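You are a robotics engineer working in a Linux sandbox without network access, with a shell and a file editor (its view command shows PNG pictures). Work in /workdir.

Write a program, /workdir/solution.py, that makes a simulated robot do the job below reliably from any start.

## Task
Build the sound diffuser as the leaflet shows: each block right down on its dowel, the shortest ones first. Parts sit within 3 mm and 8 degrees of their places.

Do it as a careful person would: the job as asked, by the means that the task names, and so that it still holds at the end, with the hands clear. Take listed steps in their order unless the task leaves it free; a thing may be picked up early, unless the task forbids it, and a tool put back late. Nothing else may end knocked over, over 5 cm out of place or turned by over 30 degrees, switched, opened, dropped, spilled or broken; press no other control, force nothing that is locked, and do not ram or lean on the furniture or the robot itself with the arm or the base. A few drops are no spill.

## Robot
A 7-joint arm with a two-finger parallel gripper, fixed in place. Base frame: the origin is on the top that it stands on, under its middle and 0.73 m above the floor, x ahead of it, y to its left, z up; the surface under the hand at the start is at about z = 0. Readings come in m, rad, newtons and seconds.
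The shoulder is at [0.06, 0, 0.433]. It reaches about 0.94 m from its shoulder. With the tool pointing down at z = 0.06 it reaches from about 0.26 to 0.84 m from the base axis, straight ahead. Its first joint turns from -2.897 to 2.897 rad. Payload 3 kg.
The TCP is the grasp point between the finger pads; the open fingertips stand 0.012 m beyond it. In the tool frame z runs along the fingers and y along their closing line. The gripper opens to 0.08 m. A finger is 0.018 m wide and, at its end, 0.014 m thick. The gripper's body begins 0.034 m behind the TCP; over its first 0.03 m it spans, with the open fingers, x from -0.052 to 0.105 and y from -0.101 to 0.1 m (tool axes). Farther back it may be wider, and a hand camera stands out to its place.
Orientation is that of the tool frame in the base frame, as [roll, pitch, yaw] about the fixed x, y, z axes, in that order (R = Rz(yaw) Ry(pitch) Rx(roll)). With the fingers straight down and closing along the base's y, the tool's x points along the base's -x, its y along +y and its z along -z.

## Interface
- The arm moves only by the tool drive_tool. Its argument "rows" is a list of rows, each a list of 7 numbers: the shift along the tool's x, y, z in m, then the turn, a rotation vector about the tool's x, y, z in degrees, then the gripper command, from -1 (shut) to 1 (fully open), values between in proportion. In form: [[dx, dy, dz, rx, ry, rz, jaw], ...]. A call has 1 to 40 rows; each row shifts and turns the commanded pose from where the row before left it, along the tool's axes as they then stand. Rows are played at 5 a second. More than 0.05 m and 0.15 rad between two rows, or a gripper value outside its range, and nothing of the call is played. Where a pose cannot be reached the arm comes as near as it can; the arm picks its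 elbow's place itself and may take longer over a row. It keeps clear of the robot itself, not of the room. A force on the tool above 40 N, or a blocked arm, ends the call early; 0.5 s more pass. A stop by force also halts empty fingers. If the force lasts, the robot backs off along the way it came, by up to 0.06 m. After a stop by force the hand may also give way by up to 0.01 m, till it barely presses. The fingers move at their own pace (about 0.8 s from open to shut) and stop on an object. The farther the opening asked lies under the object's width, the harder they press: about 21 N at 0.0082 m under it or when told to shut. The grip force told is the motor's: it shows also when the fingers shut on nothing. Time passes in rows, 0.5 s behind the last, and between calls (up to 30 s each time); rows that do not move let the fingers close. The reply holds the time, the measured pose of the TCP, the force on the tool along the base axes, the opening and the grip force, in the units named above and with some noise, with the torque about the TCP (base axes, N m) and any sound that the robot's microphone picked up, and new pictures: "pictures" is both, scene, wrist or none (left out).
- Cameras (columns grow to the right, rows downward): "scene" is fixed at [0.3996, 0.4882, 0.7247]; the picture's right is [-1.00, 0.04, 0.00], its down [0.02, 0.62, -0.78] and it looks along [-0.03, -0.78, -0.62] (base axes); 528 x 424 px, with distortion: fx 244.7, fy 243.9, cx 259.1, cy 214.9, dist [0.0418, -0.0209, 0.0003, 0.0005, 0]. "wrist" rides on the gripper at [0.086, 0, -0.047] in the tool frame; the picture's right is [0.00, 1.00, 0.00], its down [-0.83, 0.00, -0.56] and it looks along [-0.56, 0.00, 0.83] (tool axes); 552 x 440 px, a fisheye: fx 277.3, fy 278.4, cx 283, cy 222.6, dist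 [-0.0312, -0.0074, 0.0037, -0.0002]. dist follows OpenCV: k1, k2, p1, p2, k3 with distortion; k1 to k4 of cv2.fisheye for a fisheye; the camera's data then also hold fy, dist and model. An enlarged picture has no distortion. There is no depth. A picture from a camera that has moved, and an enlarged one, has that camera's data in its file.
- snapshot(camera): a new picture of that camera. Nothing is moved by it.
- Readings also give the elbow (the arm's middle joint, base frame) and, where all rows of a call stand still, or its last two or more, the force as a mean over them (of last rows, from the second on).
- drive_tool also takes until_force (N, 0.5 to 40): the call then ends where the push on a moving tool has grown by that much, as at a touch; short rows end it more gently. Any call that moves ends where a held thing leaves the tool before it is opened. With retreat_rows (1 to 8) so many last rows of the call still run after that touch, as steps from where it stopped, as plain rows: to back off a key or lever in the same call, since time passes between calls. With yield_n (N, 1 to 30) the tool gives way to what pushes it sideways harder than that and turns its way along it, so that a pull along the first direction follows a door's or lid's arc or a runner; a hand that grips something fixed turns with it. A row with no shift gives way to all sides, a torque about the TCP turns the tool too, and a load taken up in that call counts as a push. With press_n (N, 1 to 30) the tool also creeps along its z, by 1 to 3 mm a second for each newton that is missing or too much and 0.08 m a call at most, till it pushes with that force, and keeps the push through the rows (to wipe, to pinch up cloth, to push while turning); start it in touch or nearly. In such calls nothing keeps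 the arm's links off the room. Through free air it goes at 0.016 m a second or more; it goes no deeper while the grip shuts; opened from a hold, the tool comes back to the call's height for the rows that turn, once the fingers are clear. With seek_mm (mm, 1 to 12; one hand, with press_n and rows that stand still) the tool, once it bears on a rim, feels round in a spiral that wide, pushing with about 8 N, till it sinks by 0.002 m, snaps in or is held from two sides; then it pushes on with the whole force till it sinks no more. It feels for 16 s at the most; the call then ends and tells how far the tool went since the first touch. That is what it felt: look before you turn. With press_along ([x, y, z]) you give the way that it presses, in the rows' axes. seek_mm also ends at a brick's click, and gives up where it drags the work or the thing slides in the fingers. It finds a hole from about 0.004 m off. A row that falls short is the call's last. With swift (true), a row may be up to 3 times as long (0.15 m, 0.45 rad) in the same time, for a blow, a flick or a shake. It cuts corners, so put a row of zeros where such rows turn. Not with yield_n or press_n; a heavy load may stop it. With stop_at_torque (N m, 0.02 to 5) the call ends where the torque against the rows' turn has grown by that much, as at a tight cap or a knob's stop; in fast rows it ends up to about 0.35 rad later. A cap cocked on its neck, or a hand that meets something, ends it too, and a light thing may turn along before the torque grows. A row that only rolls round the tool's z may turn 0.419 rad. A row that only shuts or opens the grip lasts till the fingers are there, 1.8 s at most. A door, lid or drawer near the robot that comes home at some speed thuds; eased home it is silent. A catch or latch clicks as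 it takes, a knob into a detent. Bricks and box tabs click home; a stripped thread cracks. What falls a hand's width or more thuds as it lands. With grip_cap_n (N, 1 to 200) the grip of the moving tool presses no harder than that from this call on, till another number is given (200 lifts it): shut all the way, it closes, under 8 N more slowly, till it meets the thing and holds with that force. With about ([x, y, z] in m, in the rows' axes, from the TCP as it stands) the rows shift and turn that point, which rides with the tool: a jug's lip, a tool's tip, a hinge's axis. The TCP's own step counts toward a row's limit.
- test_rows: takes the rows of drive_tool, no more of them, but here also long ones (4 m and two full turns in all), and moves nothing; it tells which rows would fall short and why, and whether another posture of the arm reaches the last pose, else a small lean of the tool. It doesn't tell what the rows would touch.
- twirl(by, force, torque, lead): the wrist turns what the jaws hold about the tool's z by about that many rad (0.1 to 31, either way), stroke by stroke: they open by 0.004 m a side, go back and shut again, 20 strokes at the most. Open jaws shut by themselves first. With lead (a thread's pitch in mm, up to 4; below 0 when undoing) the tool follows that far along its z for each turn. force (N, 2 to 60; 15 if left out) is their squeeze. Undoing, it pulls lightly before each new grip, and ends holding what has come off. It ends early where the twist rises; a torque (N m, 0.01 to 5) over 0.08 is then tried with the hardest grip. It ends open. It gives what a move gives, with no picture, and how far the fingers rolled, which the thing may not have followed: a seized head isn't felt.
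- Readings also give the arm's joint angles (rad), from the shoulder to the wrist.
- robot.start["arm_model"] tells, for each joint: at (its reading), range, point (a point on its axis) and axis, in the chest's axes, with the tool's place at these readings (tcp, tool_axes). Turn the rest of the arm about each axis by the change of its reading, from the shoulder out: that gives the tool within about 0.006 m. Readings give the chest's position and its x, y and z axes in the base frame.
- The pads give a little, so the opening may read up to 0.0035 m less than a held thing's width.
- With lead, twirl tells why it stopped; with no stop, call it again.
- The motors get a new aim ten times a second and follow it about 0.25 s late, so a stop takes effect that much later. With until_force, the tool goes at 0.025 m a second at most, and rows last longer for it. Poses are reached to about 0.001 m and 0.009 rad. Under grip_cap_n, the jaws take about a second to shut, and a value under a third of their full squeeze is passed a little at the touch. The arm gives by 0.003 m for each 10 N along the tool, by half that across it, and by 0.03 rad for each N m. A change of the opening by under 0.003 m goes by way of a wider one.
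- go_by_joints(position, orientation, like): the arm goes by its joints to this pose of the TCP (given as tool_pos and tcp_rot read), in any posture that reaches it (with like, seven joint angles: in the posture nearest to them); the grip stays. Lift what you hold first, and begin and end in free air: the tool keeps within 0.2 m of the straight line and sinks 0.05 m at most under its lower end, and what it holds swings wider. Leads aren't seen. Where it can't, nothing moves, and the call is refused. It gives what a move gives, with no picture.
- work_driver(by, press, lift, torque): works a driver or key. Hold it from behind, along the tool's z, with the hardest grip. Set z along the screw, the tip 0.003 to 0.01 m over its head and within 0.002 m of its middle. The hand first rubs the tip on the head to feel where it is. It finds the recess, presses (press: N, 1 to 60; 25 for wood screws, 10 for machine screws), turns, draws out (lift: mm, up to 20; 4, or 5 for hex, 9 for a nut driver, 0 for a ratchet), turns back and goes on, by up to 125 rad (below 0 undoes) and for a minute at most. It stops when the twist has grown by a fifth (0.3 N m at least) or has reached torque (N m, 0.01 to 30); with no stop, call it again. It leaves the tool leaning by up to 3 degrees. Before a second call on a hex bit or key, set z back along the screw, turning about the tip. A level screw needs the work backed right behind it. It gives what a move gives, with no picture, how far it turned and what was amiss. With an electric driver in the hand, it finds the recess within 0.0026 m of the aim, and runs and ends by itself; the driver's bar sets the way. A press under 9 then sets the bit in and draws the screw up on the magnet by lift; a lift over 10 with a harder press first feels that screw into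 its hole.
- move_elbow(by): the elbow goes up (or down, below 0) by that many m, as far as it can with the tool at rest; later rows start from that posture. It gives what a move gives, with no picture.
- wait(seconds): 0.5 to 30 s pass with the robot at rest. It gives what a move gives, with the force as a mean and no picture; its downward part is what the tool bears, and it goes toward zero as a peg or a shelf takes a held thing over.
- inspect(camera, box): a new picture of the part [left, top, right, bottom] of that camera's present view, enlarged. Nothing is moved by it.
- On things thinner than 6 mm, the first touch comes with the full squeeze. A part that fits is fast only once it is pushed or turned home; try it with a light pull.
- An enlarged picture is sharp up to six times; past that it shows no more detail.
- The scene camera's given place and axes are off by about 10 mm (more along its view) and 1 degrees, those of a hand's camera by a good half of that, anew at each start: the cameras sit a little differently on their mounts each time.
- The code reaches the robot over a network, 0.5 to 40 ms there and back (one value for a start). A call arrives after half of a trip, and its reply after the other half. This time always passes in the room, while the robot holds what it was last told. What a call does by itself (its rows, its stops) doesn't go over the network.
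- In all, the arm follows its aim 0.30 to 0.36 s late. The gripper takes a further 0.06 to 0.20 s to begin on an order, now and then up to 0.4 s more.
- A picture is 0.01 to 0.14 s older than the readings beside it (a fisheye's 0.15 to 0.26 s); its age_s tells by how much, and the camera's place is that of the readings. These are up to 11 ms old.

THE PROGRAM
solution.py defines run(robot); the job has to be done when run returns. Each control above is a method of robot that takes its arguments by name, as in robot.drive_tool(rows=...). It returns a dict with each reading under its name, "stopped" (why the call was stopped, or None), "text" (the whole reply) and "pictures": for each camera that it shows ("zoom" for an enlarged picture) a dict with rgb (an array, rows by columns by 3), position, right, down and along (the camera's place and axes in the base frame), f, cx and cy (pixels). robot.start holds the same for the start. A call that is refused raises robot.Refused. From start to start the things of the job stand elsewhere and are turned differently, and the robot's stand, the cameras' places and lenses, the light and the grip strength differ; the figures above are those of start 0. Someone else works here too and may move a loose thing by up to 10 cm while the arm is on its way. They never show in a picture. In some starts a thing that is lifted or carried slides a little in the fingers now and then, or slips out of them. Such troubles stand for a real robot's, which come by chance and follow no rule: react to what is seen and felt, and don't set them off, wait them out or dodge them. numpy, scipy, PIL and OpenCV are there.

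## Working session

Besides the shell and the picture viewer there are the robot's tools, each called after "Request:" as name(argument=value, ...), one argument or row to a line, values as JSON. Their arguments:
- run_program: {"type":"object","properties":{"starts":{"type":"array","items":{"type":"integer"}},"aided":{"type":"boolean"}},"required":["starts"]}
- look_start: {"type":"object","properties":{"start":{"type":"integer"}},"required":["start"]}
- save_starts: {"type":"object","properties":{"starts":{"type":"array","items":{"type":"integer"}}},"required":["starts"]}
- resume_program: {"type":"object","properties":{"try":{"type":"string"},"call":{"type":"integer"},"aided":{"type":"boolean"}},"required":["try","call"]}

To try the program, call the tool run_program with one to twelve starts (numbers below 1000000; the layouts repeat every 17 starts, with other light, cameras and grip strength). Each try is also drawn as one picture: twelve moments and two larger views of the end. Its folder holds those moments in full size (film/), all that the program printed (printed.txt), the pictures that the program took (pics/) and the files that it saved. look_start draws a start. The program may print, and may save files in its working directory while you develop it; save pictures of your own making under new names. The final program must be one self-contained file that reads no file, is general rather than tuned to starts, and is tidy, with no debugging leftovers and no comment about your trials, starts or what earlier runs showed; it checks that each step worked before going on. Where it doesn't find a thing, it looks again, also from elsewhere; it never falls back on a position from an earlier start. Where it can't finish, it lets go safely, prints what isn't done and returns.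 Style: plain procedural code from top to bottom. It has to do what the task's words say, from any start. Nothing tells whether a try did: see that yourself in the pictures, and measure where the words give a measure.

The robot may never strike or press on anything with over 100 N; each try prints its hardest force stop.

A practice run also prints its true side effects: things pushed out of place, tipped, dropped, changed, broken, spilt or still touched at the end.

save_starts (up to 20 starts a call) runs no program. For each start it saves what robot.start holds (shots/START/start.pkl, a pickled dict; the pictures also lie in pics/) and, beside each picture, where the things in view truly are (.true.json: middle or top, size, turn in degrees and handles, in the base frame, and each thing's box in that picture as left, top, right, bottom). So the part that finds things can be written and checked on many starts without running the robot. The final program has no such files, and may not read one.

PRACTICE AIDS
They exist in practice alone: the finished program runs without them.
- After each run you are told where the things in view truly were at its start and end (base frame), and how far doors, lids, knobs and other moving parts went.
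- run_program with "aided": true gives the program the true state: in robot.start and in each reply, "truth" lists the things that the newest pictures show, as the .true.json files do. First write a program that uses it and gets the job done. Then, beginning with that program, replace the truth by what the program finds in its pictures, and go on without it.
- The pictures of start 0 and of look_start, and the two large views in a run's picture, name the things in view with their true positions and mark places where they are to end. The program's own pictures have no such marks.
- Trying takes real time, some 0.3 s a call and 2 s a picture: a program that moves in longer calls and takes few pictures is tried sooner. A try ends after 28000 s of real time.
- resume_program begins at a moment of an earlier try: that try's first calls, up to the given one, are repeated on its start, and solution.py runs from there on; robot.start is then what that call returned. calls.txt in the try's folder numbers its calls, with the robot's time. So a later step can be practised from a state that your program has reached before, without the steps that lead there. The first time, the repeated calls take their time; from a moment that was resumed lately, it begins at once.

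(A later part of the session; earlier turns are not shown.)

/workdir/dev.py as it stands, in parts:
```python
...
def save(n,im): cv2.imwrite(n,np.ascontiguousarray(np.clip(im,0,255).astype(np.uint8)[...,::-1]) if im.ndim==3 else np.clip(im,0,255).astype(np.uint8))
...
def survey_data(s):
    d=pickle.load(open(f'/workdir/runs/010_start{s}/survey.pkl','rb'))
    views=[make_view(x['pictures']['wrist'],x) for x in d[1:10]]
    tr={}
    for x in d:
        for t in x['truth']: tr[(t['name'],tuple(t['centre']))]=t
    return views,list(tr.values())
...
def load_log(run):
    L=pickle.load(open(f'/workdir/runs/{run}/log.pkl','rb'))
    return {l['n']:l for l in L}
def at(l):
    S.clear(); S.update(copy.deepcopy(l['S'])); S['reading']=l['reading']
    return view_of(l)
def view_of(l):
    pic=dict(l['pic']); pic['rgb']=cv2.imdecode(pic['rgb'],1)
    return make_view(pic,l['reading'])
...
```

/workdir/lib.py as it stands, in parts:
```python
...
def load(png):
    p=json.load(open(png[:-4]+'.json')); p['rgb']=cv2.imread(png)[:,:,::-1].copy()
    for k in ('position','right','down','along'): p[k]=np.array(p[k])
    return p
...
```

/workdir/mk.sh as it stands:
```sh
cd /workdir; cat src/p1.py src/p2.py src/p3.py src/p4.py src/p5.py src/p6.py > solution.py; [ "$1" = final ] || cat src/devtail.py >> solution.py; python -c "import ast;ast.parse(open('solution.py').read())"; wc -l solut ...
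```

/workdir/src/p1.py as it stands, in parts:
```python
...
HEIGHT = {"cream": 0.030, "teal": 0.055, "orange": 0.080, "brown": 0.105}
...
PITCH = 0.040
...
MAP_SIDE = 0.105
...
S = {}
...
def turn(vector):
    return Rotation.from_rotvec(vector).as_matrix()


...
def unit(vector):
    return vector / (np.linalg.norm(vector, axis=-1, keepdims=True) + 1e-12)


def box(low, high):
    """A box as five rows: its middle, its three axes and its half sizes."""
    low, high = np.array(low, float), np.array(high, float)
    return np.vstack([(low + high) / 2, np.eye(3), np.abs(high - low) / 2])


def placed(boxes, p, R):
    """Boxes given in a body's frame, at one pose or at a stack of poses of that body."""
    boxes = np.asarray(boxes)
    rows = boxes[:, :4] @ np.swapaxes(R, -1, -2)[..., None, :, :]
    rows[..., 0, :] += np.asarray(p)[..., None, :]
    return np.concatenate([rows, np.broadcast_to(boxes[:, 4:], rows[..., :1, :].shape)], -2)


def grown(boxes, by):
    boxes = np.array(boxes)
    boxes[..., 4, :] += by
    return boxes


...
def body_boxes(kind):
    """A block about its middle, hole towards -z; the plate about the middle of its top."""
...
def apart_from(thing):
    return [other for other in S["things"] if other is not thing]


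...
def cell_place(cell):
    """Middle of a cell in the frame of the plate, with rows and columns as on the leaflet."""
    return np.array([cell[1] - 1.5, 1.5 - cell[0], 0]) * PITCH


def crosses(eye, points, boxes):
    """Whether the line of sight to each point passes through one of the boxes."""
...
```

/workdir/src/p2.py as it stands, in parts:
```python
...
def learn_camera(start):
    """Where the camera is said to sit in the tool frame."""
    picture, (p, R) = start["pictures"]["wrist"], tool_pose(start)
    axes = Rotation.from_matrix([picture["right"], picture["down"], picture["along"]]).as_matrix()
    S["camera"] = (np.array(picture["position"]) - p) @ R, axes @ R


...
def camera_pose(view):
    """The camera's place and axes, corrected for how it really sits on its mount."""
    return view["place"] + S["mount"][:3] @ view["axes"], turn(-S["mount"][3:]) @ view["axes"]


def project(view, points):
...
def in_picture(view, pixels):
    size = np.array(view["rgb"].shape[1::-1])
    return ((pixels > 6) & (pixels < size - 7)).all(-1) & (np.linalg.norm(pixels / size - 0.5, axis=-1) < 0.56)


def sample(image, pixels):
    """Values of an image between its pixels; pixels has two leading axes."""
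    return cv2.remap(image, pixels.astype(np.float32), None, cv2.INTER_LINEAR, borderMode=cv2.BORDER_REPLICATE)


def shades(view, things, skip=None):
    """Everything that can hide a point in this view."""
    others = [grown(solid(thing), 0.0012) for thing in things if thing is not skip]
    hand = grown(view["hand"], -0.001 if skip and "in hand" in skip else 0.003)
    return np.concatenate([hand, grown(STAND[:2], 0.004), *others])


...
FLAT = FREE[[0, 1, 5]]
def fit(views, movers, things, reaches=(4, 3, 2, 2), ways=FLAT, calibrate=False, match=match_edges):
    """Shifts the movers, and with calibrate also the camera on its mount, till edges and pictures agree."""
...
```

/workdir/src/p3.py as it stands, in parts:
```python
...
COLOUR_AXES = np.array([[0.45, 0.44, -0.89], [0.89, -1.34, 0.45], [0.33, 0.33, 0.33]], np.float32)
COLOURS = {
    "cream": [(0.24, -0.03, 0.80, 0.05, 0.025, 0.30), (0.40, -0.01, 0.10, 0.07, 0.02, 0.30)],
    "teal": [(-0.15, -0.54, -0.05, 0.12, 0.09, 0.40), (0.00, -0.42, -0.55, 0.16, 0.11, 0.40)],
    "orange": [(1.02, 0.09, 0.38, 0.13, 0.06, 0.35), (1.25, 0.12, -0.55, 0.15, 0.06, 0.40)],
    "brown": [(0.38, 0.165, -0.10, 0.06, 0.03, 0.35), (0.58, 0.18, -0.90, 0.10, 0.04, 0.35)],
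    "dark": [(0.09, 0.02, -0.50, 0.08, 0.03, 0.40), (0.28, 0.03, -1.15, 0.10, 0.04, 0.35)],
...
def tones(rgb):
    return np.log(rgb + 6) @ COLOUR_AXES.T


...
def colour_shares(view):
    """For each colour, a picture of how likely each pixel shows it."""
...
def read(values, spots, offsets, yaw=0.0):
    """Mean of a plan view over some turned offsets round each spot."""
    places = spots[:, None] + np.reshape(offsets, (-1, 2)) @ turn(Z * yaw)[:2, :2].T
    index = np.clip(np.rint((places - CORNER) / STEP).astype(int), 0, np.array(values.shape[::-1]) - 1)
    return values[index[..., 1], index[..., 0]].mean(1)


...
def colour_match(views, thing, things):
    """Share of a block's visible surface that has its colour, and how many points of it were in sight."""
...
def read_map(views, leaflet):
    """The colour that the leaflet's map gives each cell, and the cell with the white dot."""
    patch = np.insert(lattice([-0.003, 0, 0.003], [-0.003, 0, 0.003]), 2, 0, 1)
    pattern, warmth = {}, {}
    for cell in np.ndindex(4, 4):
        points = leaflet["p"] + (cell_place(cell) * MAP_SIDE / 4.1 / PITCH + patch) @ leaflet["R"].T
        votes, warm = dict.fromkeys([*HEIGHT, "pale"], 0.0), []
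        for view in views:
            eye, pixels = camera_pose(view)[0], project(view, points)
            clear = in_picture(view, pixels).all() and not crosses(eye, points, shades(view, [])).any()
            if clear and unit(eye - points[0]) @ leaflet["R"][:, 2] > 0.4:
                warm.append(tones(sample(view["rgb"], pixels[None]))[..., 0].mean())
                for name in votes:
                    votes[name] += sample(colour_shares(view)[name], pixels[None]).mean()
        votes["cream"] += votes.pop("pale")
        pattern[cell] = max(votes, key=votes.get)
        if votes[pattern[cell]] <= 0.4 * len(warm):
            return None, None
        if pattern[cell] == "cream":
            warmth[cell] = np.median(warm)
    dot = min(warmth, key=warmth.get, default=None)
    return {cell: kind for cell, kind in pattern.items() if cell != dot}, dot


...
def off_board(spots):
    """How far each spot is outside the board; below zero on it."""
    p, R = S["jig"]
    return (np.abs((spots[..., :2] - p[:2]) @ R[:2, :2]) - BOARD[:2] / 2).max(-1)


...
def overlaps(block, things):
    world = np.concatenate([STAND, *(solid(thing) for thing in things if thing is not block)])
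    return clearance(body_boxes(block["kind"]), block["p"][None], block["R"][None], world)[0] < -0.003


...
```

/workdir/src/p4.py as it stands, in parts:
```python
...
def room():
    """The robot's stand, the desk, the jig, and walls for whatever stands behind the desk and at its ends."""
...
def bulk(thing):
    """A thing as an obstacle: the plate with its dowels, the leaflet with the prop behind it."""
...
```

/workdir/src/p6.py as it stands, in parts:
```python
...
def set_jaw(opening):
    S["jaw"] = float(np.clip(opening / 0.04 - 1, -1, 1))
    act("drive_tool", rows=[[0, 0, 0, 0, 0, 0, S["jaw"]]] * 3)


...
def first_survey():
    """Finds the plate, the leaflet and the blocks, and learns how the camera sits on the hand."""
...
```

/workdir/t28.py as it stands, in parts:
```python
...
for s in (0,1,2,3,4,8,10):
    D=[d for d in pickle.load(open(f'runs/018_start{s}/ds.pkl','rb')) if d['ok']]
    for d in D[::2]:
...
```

```bash
cd /workdir; cat > t29.py <<'E'
PARTS=['p1','p2','p3','p4','p5','p6']
exec(open('dev.py').read())
rng=np.random.default_rng(0)
names=list(COLOURS)+['other']
rows=[]
for s in (0,1,2,3,4,7,8,10):
    L=load_log(f'018_start{s}'); ns=sorted(L)
    first=L[ns[12]]['S']
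    D=[dict(L[n],S=first) for n in ns[:12]]*2
    if s!=7: D+=[d for d in pickle.load(open(f'runs/018_start{s}/ds.pkl','rb')) if d['ok']][::2]
    for d in D:
        v=at(d); eye=camera_pose(v)[0]; tone=tones(v['smooth'])-S['grey']
        jp,jR=S['jig']; (l,f),(r,bk)=S['desk']
        def add(name,pts,nr,skip=None,far=.5,extra=None):
            uv=project(v,pts); sh=grown(shades(v,S['things'],skip),.002)
            sh=np.concatenate([sh,grown(room()[2:3],.01),grown(room()[5:13],.003),grown(placed(box([l,f,-.7],[r,bk,-.01])[None],jp,jR),.005)]+([bulk(S['plate'])[1:]] if name=='dark' else []))
            k=in_picture(v,uv)&((unit(eye-pts)*nr).sum(1)>.3)&~crosses(eye,pts,sh)&(np.linalg.norm(pts-eye,axis=1)<far)&(uv[:,1]<385)
            if k.any(): rows.append(np.c_[sample(tone,uv[None])[0,k],np.full(k.sum(),names.index(name)),np.full(k.sum(),s)])
        for b in S['things']:
            if b['kind'] in HEIGHT:
                half=body_boxes(b['kind'])[0,4]; face=rng.uniform(-.75,.75,(9,2))
                local=np.concatenate([np.insert(face,a,e,1) for a in range(3) for e in (-1,1,1)[:2+(a==2)]])
                add(b['kind'],b['p']+(local*half)@b['R'].T,np.trunc(local)@b['R'].T,b,.4)
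        pl=S['plate']
        if 'in hand' not in pl:
            q=rng.uniform(-.08,.08,(60,2)); q=q[np.linalg.norm(q-cell_place(S['dot'])[:2],axis=1)>.02]
            add('dark',pl['p']+np.insert(q,2,0.0005,1)@pl['R'].T,Z,pl,.4)
            add('pale',pl['p']+(cell_place(S['dot'])+np.insert(rng.uniform(-.006,.006,(4,2)),2,0.0005,1))@pl['R'].T,Z,pl,.4)
        q=jp+np.insert(rng.uniform([l+.02,f+.02],[r-.02,bk-.14],(250,2)),2,0,1)@jR.T
        add('pale',q[off_board(q)>.012],Z); add('wood',q[off_board(q)<-.008]+Z*.009,Z)
        q=jp+np.c_[rng.uniform(l+.1,r-.1,25),np.full(25,bk),rng.uniform(.03,.3,25)]@jR.T; add('wood',q,-jR[:,1],far=.7)
        q=jp+np.c_[rng.uniform(l,r,40),rng.uniform(f-.9,f-.1,40),np.full(40,-.73)]@jR.T; add('other',q,Z,far=2)
x=np.concatenate(rows); np.save('px.npy',x)
print({n:int((x[:,3]==i).sum()) for i,n in enumerate(names)})
E
time python t29.py
cat > t30.py <<'E'
PARTS=['p1','p2','p3']
exec(open('dev.py').read())
from scipy.optimize import minimize
x=np.load('px.npy'); names=list(COLOURS); rng=np.random.default_rng(0)
x=np.concatenate([x[x[:,3]==c][rng.permutation((x[:,3]==c).sum())[:4000]] for c in range(8)])
lab=x[:,3].astype(int); T=x[:,:3]; w=np.array([1,1,1,1,1,1,1,.15])[lab]/np.bincount(lab)[lab]
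def shares(P,own,T):
    z=(T[:,None]-P[None,:,:3])/P[None,:,3:]; d=(z**2).sum(-1); k=(6/(6+d))**5
    cl=np.c_[k@(own[:,None]==np.arange(7)),np.full(len(T),.002)]
    return z,d,k,cl
def report(P,own):
    cl=shares(P,own,T)[3]; cl/=cl.sum(1,keepdims=True)
    for c in range(8): print('%7s'%(names+['other'])[c],cl[lab==c].mean(0), 'low %.2f'%(cl[lab==c,c]<.3).mean())
P0=np.array([r for n in names for r in COLOURS[n]]); own=np.repeat(range(7),2); report(P0,own)
ext={'cream':[(0.32,-0.04,-0.5,.08,.025,.3)],'orange':[(0.55,.15,.7,.15,.04,.3),(.85,.17,-.7,.15,.05,.4)],'brown':[(.14,.09,.35,.06,.03,.25)],'pale':[(.3,-0.01,-.6,.08,.025,.3)],'dark':[(0.03,0,0,.05,.02,.3)]}
rows=[(i,r) for i,n in enumerate(names) for r in [*COLOURS[n],*ext.get(n,[])]]
own=np.array([i for i,_ in rows]); P0=np.array([r for _,r in rows])
def unpack(a): a=a.reshape(-1,6); return np.c_[P0[:,:3]+a[:,:3]*P0[:,3:],P0[:,3:]*np.exp(a[:,3:])]
def f(a):
    P=unpack(a); z,d,k,cl=shares(P,own,T); tot=cl.sum(1); mine=cl[np.arange(len(T)),lab]+1e-3*tot
    loss=-(w*np.log(mine/tot)).sum(); gk=w[:,None]*(1/tot[:,None]-((own==lab[:,None])+1e-3)/mine[:,None])
    gd=gk*k*-5/(6+d); gz=gd[...,None]*2*z
    g=np.c_[-gz.sum(0)/P[:,3:]*P0[:,3:],-(gz*z).sum(0)]
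    lam=np.tile([.004]*3+[.02]*3,len(P0))
    return loss+(lam*a**2).sum(),g.ravel()+2*lam*a
r=minimize(f,np.zeros(P0.size),jac=True,method='L-BFGS-B',options=dict(maxiter=80)); P=unpack(r.x); print(); report(P,own)
out='COLOURS = {\n'+',\n'.join('    "%s": [%s]'%(n,(',\n'+' '*(len(n)+9)).join(', '.join('(%.2f, %.3f, %.2f, %.3f, %.3f, %.2f)'%tuple(p) for p in P[own==i][j:j+2]) for j in range(0,(own==i).sum(),2))) for i,n in enumerate(names))+'}'
open('colours.txt','w').write(out); print(out)
E
time python t30.py
```

```text
{'cream': 20332, 'teal': 26905, 'orange': 19885, 'brown': 19666, 'dark': 10285, 'pale': 24199, 'wood': 13784, 'other': 2502}
  cream [0.76 0.01 0.   0.   0.03 0.15 0.04 0.01] low 0.13
   teal [0.   0.98 0.   0.   0.   0.   0.   0.02] low 0.00
 orange [0.   0.   0.75 0.13 0.   0.   0.07 0.05] low 0.21
  brown [0.   0.   0.   0.77 0.1  0.03 0.05 0.04] low 0.16
   dark [0.   0.01 0.   0.   0.91 0.07 0.   0.01] low 0.01
   pale [0.02 0.   0.   0.   0.12 0.85 0.   0.01] low 0.10
   wood [0.04 0.   0.01 0.02 0.01 0.   0.91 0.01] low 0.03
  other [0.71 0.   0.   0.   0.09 0.19 0.   0.01] low 1.00

  cream [0.9  0.   0.   0.   0.   0.04 0.03 0.03] low 0.03
   teal [0.   0.99 0.   0.   0.   0.   0.   0.01] low 0.00
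 orange [0.   0.   0.96 0.02 0.   0.   0.01 0.01] low 0.01
  brown [0.   0.   0.02 0.94 0.01 0.   0.01 0.01] low 0.01
   dark [0.   0.   0.   0.01 0.93 0.04 0.   0.01] low 0.01
   pale [0.04 0.   0.   0.   0.04 0.9  0.   0.01] low 0.03
   wood [0.02 0.   0.02 0.02 0.   0.   0.93 0.01] low 0.02
  other [0.25 0.03 0.   0.   0.12 0.11 0.01 0.47] low 0.33
COLOURS = {
    "cream": [(0.23, -0.021, 0.96, 0.053, 0.008, 0.33), (0.44, -0.006, -0.15, 0.080, 0.015, 0.27),
              (0.37, -0.061, -0.46, 0.074, 0.020, 0.20)],
    "teal": [(-0.17, -0.507, 0.08, 0.103, 0.099, 0.46), (0.02, -0.426, -0.72, 0.172, 0.086, 0.33)],
    "orange": [(1.00, 0.094, 0.41, 0.106, 0.064, 0.35), (1.28, 0.131, -0.53, 0.128, 0.066, 0.41),
               (0.60, 0.166, 0.80, 0.139, 0.032, 0.22), (0.89, 0.217, -0.44, 0.132, 0.040, 0.29)],
    "brown": [(0.35, 0.160, -0.21, 0.069, 0.026, 0.30), (0.57, 0.163, -1.01, 0.125, 0.045, 0.25),
              (0.12, 0.101, 0.33, 0.052, 0.023, 0.25)],
    "dark": [(0.08, 0.031, -0.72, 0.069, 0.023, 0.26), (0.24, 0.031, -1.32, 0.101, 0.038, 0.26),
             (0.04, 0.004, -0.31, 0.036, 0.019, 0.20)],
    "pale": [(0.06, -0.035, 0.70, 0.025, 0.024, 0.21), (0.15, -0.020, -0.17, 0.037, 0.016, 0.19),
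             (0.29, -0.011, -0.62, 0.061, 0.024, 0.21)],
    "wood": [(0.50, 0.059, 0.30, 0.081, 0.022, 0.36), (0.76, 0.069, -0.49, 0.084, 0.027, 0.29)]}
real	1m13.059s
user	1m10.563s
sys	0m2.566s

real	0m8.633s
user	0m13.266s
sys	0m2.102s
```

```bash
cd /workdir; sed -i 's/return np.c_\[P0\[:,:3\]+a\[:,:3\]\*P0\[:,3:\],P0\[:,3:\]\*np.exp(a\[:,3:\])\]/return np.c_[P0[:,:3]+a[:,:3]*P0[:,3:],P0[:,3:]*np.exp(a[:,3:])]/' t30.py
python - <<'E'
s=open('/workdir/t30.py').read()
s=s.replace("lab=x[:,3].astype(int); T=x[:,:3];","lab=x[:,3].astype(int); T=x[:,:3]+rng.normal(0,1,(len(x),3))*[.025,.01,.12];")
s=s.replace("print(out)","")
open('/workdir/t30.py','w').write(s)
E
python t30.py | tail -9
cat > setcol.py <<'E'
import re
s=open('src/p3.py').read()
s=re.sub(r'COLOURS = \{.*?\]\}',lambda m:open('colours.txt').read(),s,1,re.S); open('src/p3.py','w').write(s)
E
python setcol.py
cat > tsurvey.py <<'E'
PARTS=['p1','p2','p3','p4','p5','p6']
exec(open('dev.py').read())
import sys
def one(name,first,views,tr):
    S.clear(); S.update(held=None,things=[],pattern={},built={},mount=np.zeros(6),random=np.random.default_rng(0),doubt=None,surveyed=False,setbacks=0)
    S['camera']=first['camera']; S['reading']=first['reading']
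    vs=views()
    globals().update(first_sweep=lambda:vs[:7],board_views=lambda:vs[7:])
    t=time.time()
    try: first_survey()
    except Trouble as e: print(name,'TROUBLE',e); return
    err=[min(np.linalg.norm(np.array(x['centre'])-b['p']) for x in tr if b['kind'] in x['name'])*1000 for b in S['things'][2:]]
    print(name,len(err),'max err %.1f'%max(err),'agrees %.2f'%min(b['agrees'] for b in S['things']),''.join(S['pattern'].get(c,'.')[0] for c in np.ndindex(4,4)),S['desk'].round(2).tolist(),'%.0fs'%(time.time()-t),flush=True)
for a in sys.argv[1:]:
    if a.startswith('010'):
        s=int(a[9:]); d=pickle.load(open(f'runs/{a}/survey.pkl','rb')); learn_camera(d[0])
        tr=[t for x in d for t in x['truth']]
        one(a,dict(camera=S['camera'],reading=d[0]),lambda:survey_data(s)[0],tr)
    else:
        L=load_log(a); ls=[L[n] for n in sorted(L)[:12]]; del L
        one(a,dict(camera=ls[0]['S']['camera'],reading=ls[0]['reading']),lambda:[view_of(l) for l in ls],[t for l in ls for t in l['truth']])
E
export OMP_NUM_THREADS=1; (python tsurvey.py 010_start{13,15,22,23,26} 018_start{0,1} > o1.txt 2>&1 &  python tsurvey.py 018_start{2,3,4,7,8,10} > o2.txt 2>&1; wait); cat o1.txt o2.txt
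```

```text
  cream [0.86 0.   0.   0.   0.   0.06 0.03 0.04] low 0.04
   teal [0.   0.98 0.   0.   0.   0.   0.   0.01] low 0.00
 orange [0.   0.   0.95 0.02 0.   0.   0.02 0.01] low 0.02
  brown [0.   0.   0.02 0.93 0.01 0.   0.02 0.01] low 0.02
   dark [0.   0.   0.   0.01 0.91 0.06 0.   0.01] low 0.02
   pale [0.05 0.   0.   0.   0.06 0.86 0.   0.02] low 0.05
   wood [0.03 0.   0.02 0.02 0.   0.   0.92 0.01] low 0.02
  other [0.36 0.02 0.   0.   0.12 0.12 0.01 0.36] low 0.46
010_start13 TROUBLE the leaflet's map was not found
010_start15 15 max err 1.8 agrees 0.57 btoccobtoctbtb.o [[-0.6, -0.35], [0.59, 0.22]] 13s
010_start22 TROUBLE the leaflet's map was not found
010_start23 TROUBLE the leaflet's map was not found
010_start26 15 max err 1.4 agrees 0.54 btoccobtoctbtb.o [[-0.6, -0.35], [0.59, 0.22]] 13s
018_start0 15 max err 1.0 agrees 0.50 btoccobtoctbtb.o [[-0.6, -0.35], [0.59, 0.22]] 16s
018_start1 TROUBLE the leaflet's map was not found
018_start2 TROUBLE the leaflet's map was not found
018_start3 15 max err 1.0 agrees 0.52 btoccobtoctbtb.o [[-0.6, -0.35], [0.59, 0.22]] 15s
018_start4 TROUBLE the leaflet's map was not found
018_start7 15 max err 0.8 agrees 0.55 btoccobtoctbtb.o [[-0.6, -0.35], [0.59, 0.22]] 15s
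018_start8 TROUBLE the leaflet's map was not found
018_start10 TROUBLE the leaflet's map was not found/workdir/setcol.py:3: DeprecationWarning: 'count' is passed as positional argument
  s=re.sub(r'COLOURS = \{.*?\]\}',lambda m:open('colours.txt').read(),s,1,re.S); open('src/p3.py','w').write(s)
```

```bash
cd /workdir; python - <<'E'
s=open('/workdir/t29.py').read()
s=s.replace("        pl=S['plate']\n","""        lf=S['things'][1]
        if lf['kind']=='leaflet' and not S['surveyed']==2:
            for kind in HEIGHT:
                q=np.concatenate([cell_place(c)*MAP_SIDE/4.1/PITCH+np.c_[rng.uniform(-.006,.006,(4,2)),np.full(4,.0005)] for c,k in S['pattern'].items() if k==kind])
                add(kind,lf['p']+q@lf['R'].T,lf['R'][:,2],lf,.55)
            q=np.c_[rng.choice([-.066,.066],16),rng.uniform(-.04,.04,16),np.full(16,.0005)]; add('pale',lf['p']+q@lf['R'].T,lf['R'][:,2],lf,.55)
        pl=S['plate']
""").replace("[::2]","[::3]")
open('/workdir/t29.py','w').write(s)
E
sed -i 's/,s,1,re.S)/,s,count=1,flags=re.S)/' setcol.py; python t29.py; python t30.py | tail -8; python setcol.py
export OMP_NUM_THREADS=1; (python tsurvey.py 010_start{13,15,22,23,26} 018_start{0,1} > o1.txt 2>&1 &  python tsurvey.py 018_start{2,3,4,7,8,10} > o2.txt 2>&1; wait); cat o1.txt o2.txt
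```

```text
{'cream': 19036, 'teal': 25176, 'orange': 19291, 'brown': 19194, 'dark': 8756, 'pale': 22429, 'wood': 10598, 'other': 1707}
010_start13 TROUBLE the leaflet's map was not found
010_start15 15 max err 1.8 agrees 0.57 btoccobtoctbtb.o [[-0.6, -0.35], [0.59, 0.22]] 10s
010_start22 TROUBLE the leaflet's map was not found
010_start23 TROUBLE the leaflet's map was not found
010_start26 15 max err 1.4 agrees 0.54 btoccobtoctbtb.o [[-0.6, -0.35], [0.59, 0.22]] 12s
018_start0 15 max err 1.0 agrees 0.50 btoccobtoctbtb.o [[-0.6, -0.35], [0.59, 0.22]] 14s
018_start1 TROUBLE the leaflet's map was not found
018_start2 TROUBLE the leaflet's map was not found
018_start3 15 max err 1.0 agrees 0.52 btoccobtoctbtb.o [[-0.6, -0.35], [0.59, 0.22]] 12s
018_start4 TROUBLE the leaflet's map was not found
018_start7 15 max err 0.8 agrees 0.55 btoccobtoctbtb.o [[-0.6, -0.35], [0.59, 0.22]] 14s
018_start8 TROUBLE the leaflet's map was not found
018_start10 TROUBLE the leaflet's map was not foundTraceback (most recent call last):
  File "/workdir/t30.py", line 14, in <module>
    P0=np.array([r for n in names for r in COLOURS[n]]); own=np.repeat(range(7),2); report(P0,own)
                                                                                    ~~~~~~^^^^^^^^
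  File "/workdir/t30.py", line 12, in report
    cl=shares(P,own,T)[3]; cl/=cl.sum(1,keepdims=True)
       ~~~~~~^^^^^^^^^
  File "/workdir/t30.py", line 9, in shares
    cl=np.c_[k@(own[:,None]==np.arange(7)),np.full(len(T),.002)]
             ~^^~~~~~~~~~~~~~~~~~~~~~~~~~~
ValueError: matmul: Input operand 1 has a mismatch in its core dimension 0, with gufunc signature (n?,k),(k,m?)->(n?,m?) (size 14 is different from 20)
```

```bash
cd /workdir; python - <<'E'
s=open('/workdir/t30.py').read()
a=s.index("P0=np.array([r for n in names"); b=s.index("rows=[(i,r)")
s=s[:a]+"ext={}\n"+s[b:]
open('/workdir/t30.py','w').write(s)
E
python t30.py | tail -8; python setcol.py
cat > t31.py <<'E'
PARTS=['p1','p2','p3','p4','p5','p6']
exec(open('dev.py').read())
for a in ('018_start1','018_start8'):
    L=load_log(a); ls=[L[n] for n in sorted(L)[:13]]; del L
    at(ls[12]); vs=[view_of(l) for l in ls[:7]]; lf=S['things'][1]
    for cell in [(0,0),(0,1),(0,2),(0,3),(3,2),(1.5,-1.1)]:
        pt=lf['p']+(cell_place(cell)*MAP_SIDE/4.1/PITCH)@lf['R'].T
        for v in vs:
            uv=project(v,pt[None,None])
            if in_picture(v,uv).all() and unit(camera_pose(v)[0]-pt)@lf['R'][:,2]>.4 and not crosses(camera_pose(v)[0],pt[None],shades(v,[])).any():
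                print(cell,sample(tones(v['smooth'])-S['grey'],uv)[0,0],max((float(sample(x,uv)[0,0]),k) for k,x in colour_shares(v).items())[1],end=' | ')
        print()
    print(read_map(vs,lf)[1])
E
python t31.py
```

```text
  cream [0.85 0.   0.   0.   0.   0.07 0.03 0.04] low 0.05
   teal [0.   0.98 0.   0.   0.   0.   0.   0.01] low 0.00
 orange [0.   0.   0.94 0.02 0.   0.   0.02 0.01] low 0.02
  brown [0.   0.   0.02 0.93 0.01 0.   0.02 0.02] low 0.02
   dark [0.   0.   0.   0.01 0.91 0.05 0.   0.02] low 0.02
   pale [0.06 0.   0.   0.01 0.04 0.85 0.   0.03] low 0.05
   wood [0.03 0.   0.02 0.02 0.   0.   0.91 0.01] low 0.02
  other [0.3  0.02 0.   0.   0.14 0.13 0.01 0.4 ] low 0.43
(0, 0) [ 0.39  0.16 -0.97] brown | (0, 0) [ 0.32  0.17 -0.84] brown | (0, 0) [ 0.43  0.14 -1.07] brown | (0, 0) [ 0.35  0.16 -0.87] brown | (0, 0) [ 0.34  0.17 -0.93] brown | (0, 0) [ 0.34  0.18 -1.2 ] brown | 
(0, 1) [-0.1  -0.59 -0.69] teal | (0, 1) [-0.15 -0.55 -0.57] teal | (0, 1) [-0.12 -0.56 -0.62] teal | (0, 1) [-0.14 -0.6  -0.71] teal | (0, 1) [-0.13 -0.59 -0.85] teal | 
(0, 2) [ 1.08  0.12 -0.61] orange | (0, 2) [ 1.    0.15 -0.47] orange | (0, 2) [ 1.    0.14 -0.44] orange | (0, 2) [ 1.    0.14 -0.45] orange | (0, 2) [ 1.    0.14 -0.47] orange | (0, 2) [ 1.03  0.12 -0.66] orange | (0, 2) [ 1.13  0.09 -0.76] orange | 
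(0, 3) [ 0.39 -0.04 -0.24] cream | (0, 3) [ 0.32 -0.02 -0.01] cream | (0, 3) [ 0.32 -0.03 -0.01] cream | (0, 3) [ 0.35 -0.03 -0.06] cream | (0, 3) [ 0.31 -0.03  0.04] cream | (0, 3) [ 0.3  -0.03 -0.1 ] cream | (0, 3) [ 0.34 -0.04 -0.16] cream | 
(3, 2) [ 0.24 -0.03 -0.2 ] pale | (3, 2) [ 0.18 -0.01  0.02] pale | (3, 2) [ 0.19 -0.02  0.05] pale | (3, 2) [ 0.22 -0.02 -0.13] pale | (3, 2) [ 0.21 -0.03 -0.11] pale | (3, 2) [ 0.21 -0.02 -0.29] pale | (3, 2) [ 0.31 -0.   -0.46] pale | 
(1.5, -1.1) [ 0.17 -0.01  0.41] pale | (1.5, -1.1) [ 0.12 -0.    0.55] pale | (1.5, -1.1) [ 0.12 -0.    0.6 ] pale | (1.5, -1.1) [ 0.1  -0.01  0.67] pale | (1.5, -1.1) [ 0.14 -0.01  0.45] pale | (1.5, -1.1) [ 0.17 -0.02  0.14] pale | 
(3, 2)
(0, 0) [ 0.37  0.16 -0.92] brown | (0, 0) [ 0.31  0.18 -0.68] brown | (0, 0) [ 0.41  0.21 -1.09] brown | (0, 0) [ 0.36  0.16 -0.93] brown | (0, 0) [ 0.36  0.17 -0.94] brown | (0, 0) [ 0.43  0.16 -1.18] brown | 
(0, 1) [-0.1  -0.59 -0.65] teal | (0, 1) [-0.14 -0.58 -0.42] teal | (0, 1) [-0.11 -0.56 -0.66] teal | (0, 1) [-0.11 -0.58 -0.68] teal | (0, 1) [-0.13 -0.58 -0.82] teal | 
(0, 2) [ 1.06  0.11 -0.55] orange | (0, 2) [ 0.98  0.14 -0.29] orange | (0, 2) [ 1.01  0.13 -0.43] orange | (0, 2) [ 0.99  0.13 -0.47] orange | (0, 2) [ 1.01  0.13 -0.45] orange | (0, 2) [ 1.01  0.14 -0.63] orange | (0, 2) [ 1.06  0.14 -0.65] orange | 
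(0, 3) [ 0.39 -0.02 -0.2 ] cream | (0, 3) [ 0.32 -0.04  0.14] cream | (0, 3) [ 0.33 -0.03  0.  ] cream | (0, 3) [ 0.36 -0.04 -0.13] cream | (0, 3) [ 0.32 -0.03  0.03] cream | (0, 3) [ 0.3  -0.03 -0.08] cream | (0, 3) [ 0.34 -0.04 -0.09] cream | 
(3, 2) [ 0.25 -0.01 -0.16] pale | (3, 2) [ 0.18 -0.02  0.17] pale | (3, 2) [ 0.2  -0.02  0.03] pale | (3, 2) [ 0.22 -0.02 -0.14] pale | (3, 2) [ 0.22 -0.01 -0.1 ] pale | (3, 2) [ 0.21 -0.02 -0.28] pale | (3, 2) [ 0.31 -0.01 -0.41] pale | 
(1.5, -1.1) [ 0.15 -0.01  0.45] pale | (1.5, -1.1) [ 0.12 -0.01  0.7 ] pale | (1.5, -1.1) [ 0.12 -0.01  0.6 ] pale | (1.5, -1.1) [ 0.11 -0.01  0.63] pale | (1.5, -1.1) [ 0.15 -0.01  0.45] pale | (1.5, -1.1) [ 0.17 -0.    0.13] pale | 
(3, 2)
```

```bash
cd /workdir; export OMP_NUM_THREADS=1; (python tsurvey.py 010_start{13,15,22,23,26} 018_start{0,1} > o1.txt 2>&1 &  python tsurvey.py 018_start{2,3,4,7,8,10} > o2.txt 2>&1; wait); cat o1.txt o2.txt | cut -c1-70
```

```text
010_start13 15 max err 1.8 agrees 0.51 btoccobtoctbtb.o [[-0.6, -0.35]
010_start15 15 max err 1.8 agrees 0.57 btoccobtoctbtb.o [[-0.6, -0.35]
010_start22 15 max err 2.2 agrees 0.53 btoccobtoctbtb.o [[-0.6, -0.35]
010_start23 15 max err 2.5 agrees 0.49 btoccobtoctbtb.o [[-0.6, -0.35]
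010_start26 15 max err 1.4 agrees 0.54 btoccobtoctbtb.o [[-0.6, -0.35]
018_start0 15 max err 1.0 agrees 0.51 btoccobtoctbtb.o [[-0.6, -0.35],
018_start1 15 max err 1.1 agrees 0.57 btoccobtoctbtb.o [[-0.59, -0.35]
018_start2 15 max err 0.8 agrees 0.49 btoccobtoctbtb.o [[-0.6, -0.35],
018_start3 15 max err 1.0 agrees 0.51 btoccobtoctbtb.o [[-0.6, -0.35],
018_start4 15 max err 0.8 agrees 0.54 btoccobtoctbtb.o [[-0.6, -0.35],
018_start7 15 max err 0.8 agrees 0.54 btoccobtoctbtb.o [[-0.6, -0.35],
018_start8 15 max err 0.9 agrees 0.51 btoccobtoctbtb.o [[-0.6, -0.35],
018_start10 15 max err 0.8 agrees 0.51 btoccobtoctbtb.o [[-0.6, -0.35]
```

```bash
cd /workdir; sed -i 's/if votes\[pattern\[cell\]\] <= 0.4 \* len(warm):/if votes[pattern[cell]] <= 0.25 * len(warm):/' src/p3.py
cat > t32.py <<'E'
PARTS=['p1','p2','p3','p4','p5','p6']
exec(open('dev.py').read())
import sys
rng=np.random.default_rng(0); out=[]
def feat(vs,b,others):
    t=dict(b); fit(vs,[t],others,(3,2),FLAT*0.1); sh,pts=colour_match(vs,t,others)
    return [t['seen'],t['agrees'],sh,pts]
for s in map(int,sys.argv[2:]):
    D=[d for d in pickle.load(open(f'runs/018_start{s}/ds.pkl','rb')) if d['ok']]
    sets=[[d] for d in D if d['pick']]+[D[i:i+3] for i in range(0,len(D)-2,9) if all(d['stock'] for d in D[i:i+3])]
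    for ds in sets:
        vs=[at(d) for d in ds]; S['held']=None
        eye=np.mean([camera_pose(v)[0] for v in vs],0)
        for b in S['things']:
            if b['kind'] in HEIGHT and np.linalg.norm((b['p']-eye)[:2])<.25:
                base=[s,ds[0]['n'],len(vs),list(HEIGHT).index(b['kind']),'cell' in b,np.linalg.norm((b['p']-eye)[:2])]
                out.append(base+[0]+feat(vs,b,apart_from(b)))
                if 'cell' not in b:
                    for _ in range(5):
                        a=rng.uniform(0,7); d=rng.uniform(.015,.1); t=dict(b,p=b['p']+d*np.array([np.cos(a),np.sin(a),0]),R=turn(Z*rng.normal(0,.3))@b['R'])
                        if not overlaps(t,apart_from(b)): out.append(base+[d]+feat(vs,t,apart_from(b))); break
np.save(sys.argv[1],np.array(out,float))
E
export OMP_NUM_THREADS=1; time (python t32.py f1.npy 0 1 2 & python t32.py f2.npy 3 4 8 10; wait)
cat > t33.py <<'E'
import numpy as np
np.set_printoptions(precision=2,suppress=True,linewidth=200)
x=np.concatenate([np.load('f1.npy'),np.load('f2.npy')])
s,n,nv,kind,built,dist,d,seen,ag,sh,pts=x.T
for name,m in (('1 view loose',(nv==1)&(built==0)),('3 loose',(nv==3)&(built==0)),('built',built==1)):
    print(name)
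    for lab,k in (('there',d==0),('off<3cm',(d>0)&(d<.03)),('gone',d>=.03)):
        k=k&m
        if k.any(): print('  ',lab,k.sum(),'agrees',np.percentile(ag[k&(seen>=15)],[0,1,5,50,95,100]),'share',np.percentile(sh[k&(pts>=6)],[0,1,5,50,95,100]),'unseen %.2f'%((seen<15)&(pts<6))[k].mean())
print(x[(d==0)&(((sh<.5)&(pts>=6))|((ag<.3)&(seen>=25)))][:25])
E
python t33.py
```

```text
1 view loose
   there 442 agrees [0.39 0.44 0.53 0.79 0.96 1.  ] share [0.16 0.25 0.57 0.98 1.   1.  ] unseen 0.14
   off<3cm 127 agrees [0.03 0.03 0.05 0.1  0.24 0.68] share [0.09 0.09 0.14 0.53 0.83 0.9 ] unseen 0.13
   gone 307 agrees [0.01 0.03 0.04 0.08 0.2  0.47] share [0.   0.   0.   0.03 0.7  0.94] unseen 0.15
3 loose
   there 159 agrees [0.46 0.58 0.62 0.77 0.93 1.  ] share [0.73 0.77 0.87 0.96 0.99 0.99] unseen 0.00
   off<3cm 53 agrees [0.06 0.07 0.08 0.15 0.26 0.29] share [0.34 0.35 0.37 0.64 0.81 0.84] unseen 0.00
   gone 102 agrees [0.02 0.03 0.05 0.1  0.22 0.31] share [0.   0.   0.   0.14 0.53 0.73] unseen 0.03
built
   there 341 agrees [0.39 0.49 0.59 0.78 0.93 1.  ] share [0.15 0.21 0.72 0.94 0.99 1.  ] unseen 0.15
[[  0.   278.     1.     3.     0.     0.22   0.    21.     0.85   0.16   6.  ]
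 [  1.   323.     1.     3.     0.     0.22   0.    26.     0.86   0.31   6.  ]
 [  1.   337.     1.     3.     0.     0.22   0.    26.     0.74   0.49   6.  ]
 [  1.   351.     1.     3.     0.     0.22   0.    26.     0.74   0.45   6.  ]
 [  1.   365.     1.     3.     0.     0.22   0.    26.     0.74   0.3    6.  ]
 [  1.   393.     1.     3.     0.     0.22   0.    26.     0.74   0.19   6.  ]
 [  3.   583.     3.     0.     1.     0.09   0.    30.     0.5    0.19  13.  ]
 [  3.   666.     3.     0.     1.     0.09   0.    23.     0.74   0.18   9.  ]
 [  3.   762.     3.     0.     1.     0.23   0.    14.     0.75   0.15   6.  ]
 [  3.   820.     3.     0.     1.     0.08   0.    37.     0.69   0.22  18.  ]
 [  3.   905.     3.     0.     1.     0.07   0.    23.     0.58   0.23  11.  ]
 [  8.   274.     1.     3.     0.     0.23   0.    28.     0.43   0.49   9.  ]
 [  8.   321.     1.     3.     0.     0.23   0.    18.     0.47   0.46   6.  ]
 [  8.   335.     1.     3.     0.     0.23   0.    18.     0.47   0.48   6.  ]
 [  8.   349.     1.     3.     0.     0.23   0.    18.     0.47   0.24   6.  ]
 [  8.   363.     1.     3.     0.     0.23   0.    18.     0.49   0.33   6.  ]
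 [ 10.   296.     1.     3.     0.     0.23   0.    26.     0.76   0.17   6.  ]]
real	0m27.930s
user	0m53.244s
sys	0m1.173s
```

```bash
cd /workdir; grep -a -v "posture off\|route None" runs/018_start4/printed.txt | awk '/PICK brown/{c++} c>=3' | head -75 | cut -c1-175 | sed 's/drive_tool//; s/stopped in row//' | awk 'NR<14 || NR>14' | head -62; head -3 runs/018_start4/calls.txt | cut -c1-200
```

```text
#558 t=1043 PICK brown [-0.001, -0.345, 0.062] head -134 lean 0 w 38/58 rise 0.05 cost 0.0 [-1.7  0.1 -0.   2.9 -0.   0.1 -2.6]
  hole {1: [1.15]} up 1.00
  before grip err [-0.4 -0.3 -0.5] yaw 0.9 tilt 0/0.0 agrees 0.69
  in hand [ 1.1  -1.06 45.3 ] w 0.0376
#568 t=1064 SEAT (2, 3)
  route 5
  held [ 1.76 -0.29 44.23] agrees 0.82 err [0.7 0.6 1.2] yaw 0.4 tilt 1/0.8
  plate [301.64 244.76] -43.29 agrees 0.53 of 65 err [-0.4  0.8  1. ] yaw -0.3 tilt 0/0.0
  #579  z=0.1278 w=0.0376 F=[0.9, 0.9, -1.8]:  7: touch 
  held [ 2.06 -0.23 44.25] agrees 0.59 err [0.9 0.5 1.4] yaw 0.2 tilt 0/0.3
  plate [301.64 244.76] -43.29 agrees 0.00 of 0 err [-0.4  0.8  1. ] yaw -0.3 tilt 0/0.0
  #584  z=0.1158 w=0.0376 F=[0.0, 0.4, 0.6]:  19: touch 
  let go #584 t=1096 bottom 19.0
  hole {1: [0.98]} up 1.00
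  before grip err [-0.8 -0.  -0.5] yaw -0.8 tilt 0/0.0 agrees 0.74
  in hand [-9.12  0.61 45.3 ] w 0.0375
#597 t=1121 SEAT (3, 1)
  route 4
  held [-8.57  0.14 44.49] agrees 0.73 err [-0.4 -1.1  1.2] yaw -0.2 tilt 0/0.4
  plate [302.   244.15] -43.32 agrees 0.98 of 96 err [-0.   0.1  1. ] yaw -0.3 tilt 0/0.0
  #607  z=0.1296 w=0.0375 F=[0.2, 0.7, -0.7]:  8: touch 
  held [-8.62  0.06 44.48] agrees 0.67 err [-0.7 -0.2  1. ] yaw -0.3 tilt 1/0.4
  plate [301.63 244.42] -43.31 agrees 0.95 of 85 err [-0.4  0.4  1. ] yaw -0.3 tilt 0/0.0
  #613  z=0.1300 w=0.0375 F=[-0.8, -0.5, -0.9]:  7: touch 
  #617  z=0.1318 w=0.0375 F=[0.4, 0.2, 1.5]:  4: touch 
  #621  z=0.1302 w=0.0375 F=[0.7, -0.4, -0.6]:  7: touch 
  #625  z=0.1320 w=0.0375 F=[0.2, -0.4, 0.7]:  5: touch 
  #629  z=0.1301 w=0.0375 F=[-0.2, -0.4, -0.6]:  8: touch 
  held [-8.55 -0.07 44.44] agrees 0.70 err [-0.  -0.4  0.7] yaw -0.9 tilt 1/0.5
  plate [302.07 244.52] -43.26 agrees 0.96 of 90 err [0.1 0.5 1. ] yaw -0.3 tilt 0/0.0
  #635  z=0.1296 w=0.0375 F=[-0.1, 0.2, -0.3]:  7: touch 
  #639  z=0.1295 w=0.0377 F=[-0.6, -2.9, -0.9]:  7: touch 
  #643  z=0.1303 w=0.0377 F=[2.4, -1.4, 0.8]:  7: touch 
  #647  z=0.1290 w=0.0377 F=[0.4, 1.5, -1.4]:  6: touch 
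  #651  z=0.1313 w=0.0377 F=[-0.8, -0.4, -0.5]:  6: touch 
  #655  z=0.1317 w=0.0377 F=[0.1, -0.1, -0.7]:  5: touch 
  #658  z=0.1351 w=0.0377 F=[0.9, -0.5, 0.3]:  2: touch 
  #662  z=0.1318 w=0.0377 F=[-1.0, -0.9, 0.9]:  4: touch 
  #666  z=0.1317 w=0.0377 F=[0.1, 0.4, 0.3]:  5: touch 
Setback: the brown block would not go on to its dowel.
#668 t=1229 SET DOWN [0.488, 0.16, 0.052]
  held [-8.56  0.1  44.62] agrees 0.89 err [-0.6 -0.2  0.4] yaw 0.3 tilt 0/0.0
  #674  z=0.0988 w=0.0377 F=[-0.5, 0.5, 0.3]:  14: touch 
  let go #674 t=1239 bottom 0.9
#676 t=1242 PICK brown [0.488, 0.161, 0.052] head 15 lean 0 w 38/58 rise 0.05 cost 0.0 [ 0.4  0.3 -0.   2.5 -0.   0.3 -3. ]
  hole {1: [1.05]} up 1.00
  before grip err [-0.5 -0.2 -0.5] yaw 1.2 tilt 0/0.0 agrees 0.89
  in hand [-1.26  0.54 45.1 ] w 0.0377
#685 t=1260 SEAT (3, 1)
  route 4
#689 REFUSED go_by_joints it found no way there; nothing moved
#690 REFUSED go_by_joints it found no way there; nothing moved
#692 REFUSED go_by_joints it found no way there; nothing moved
#693 REFUSED go_by_joints it found no way there; nothing moved
#694 REFUSED go_by_joints it found no way there; nothing moved
Setback: no clear route was found.
#695 t=1274 SET DOWN [0.488, 0.16, 0.052]
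  route 5
#696 REFUSED go_by_joints it found no way there; nothing moved
  route 7
#698 REFUSED go_by_joints it found no way there; nothing moved
Setback: no clear route was found.
1 2.5 s drive_tool
2 4.5 s go_by_joints
3 6.3 s go_by_joints
```

```bash
cd /workdir; ls runs/018_start4 runs/018_start4/film; sed -n '686,700p' runs/018_start4/calls.txt | tr '\n' ';'; python - <<'E'
import cv2,glob,numpy as np
f=sorted(glob.glob('/workdir/runs/018_start4/film/*'))
ims=[cv2.imread(x) for x in f[-5:-1]]
ims=[cv2.resize(i,(528,424)) for i in ims]
cv2.imwrite('/workdir/v/a.png',np.vstack([np.hstack(ims[:2]),np.hstack(ims[2:])]))
E
```

```text
runs/018_start4:
calls.txt
ds.pkl
film
film.png
log.pkl
pics
printed.txt
solution.py

runs/018_start4/film:
00_0s.png
01_45s.png
02_110s.png
03_157s.png
04_246s.png
05_342s.png
06_531s.png
07_736s.png
08_934s.png
09_1096s.png
10_1352s.png
11_1548s.png
686 1334.3 s go_by_joints;687 1431.9 s go_by_joints;688 1447.9 s go_by_joints;689 1489.6 s go_by_joints;690 1520.0 s go_by_joints;691 1544.9 s drive_tool;692 1545.8 s drive_tool;693 1547.0 s drive_tool;694 1548.5 s drive_tool;
```

View /workdir/v/a.png

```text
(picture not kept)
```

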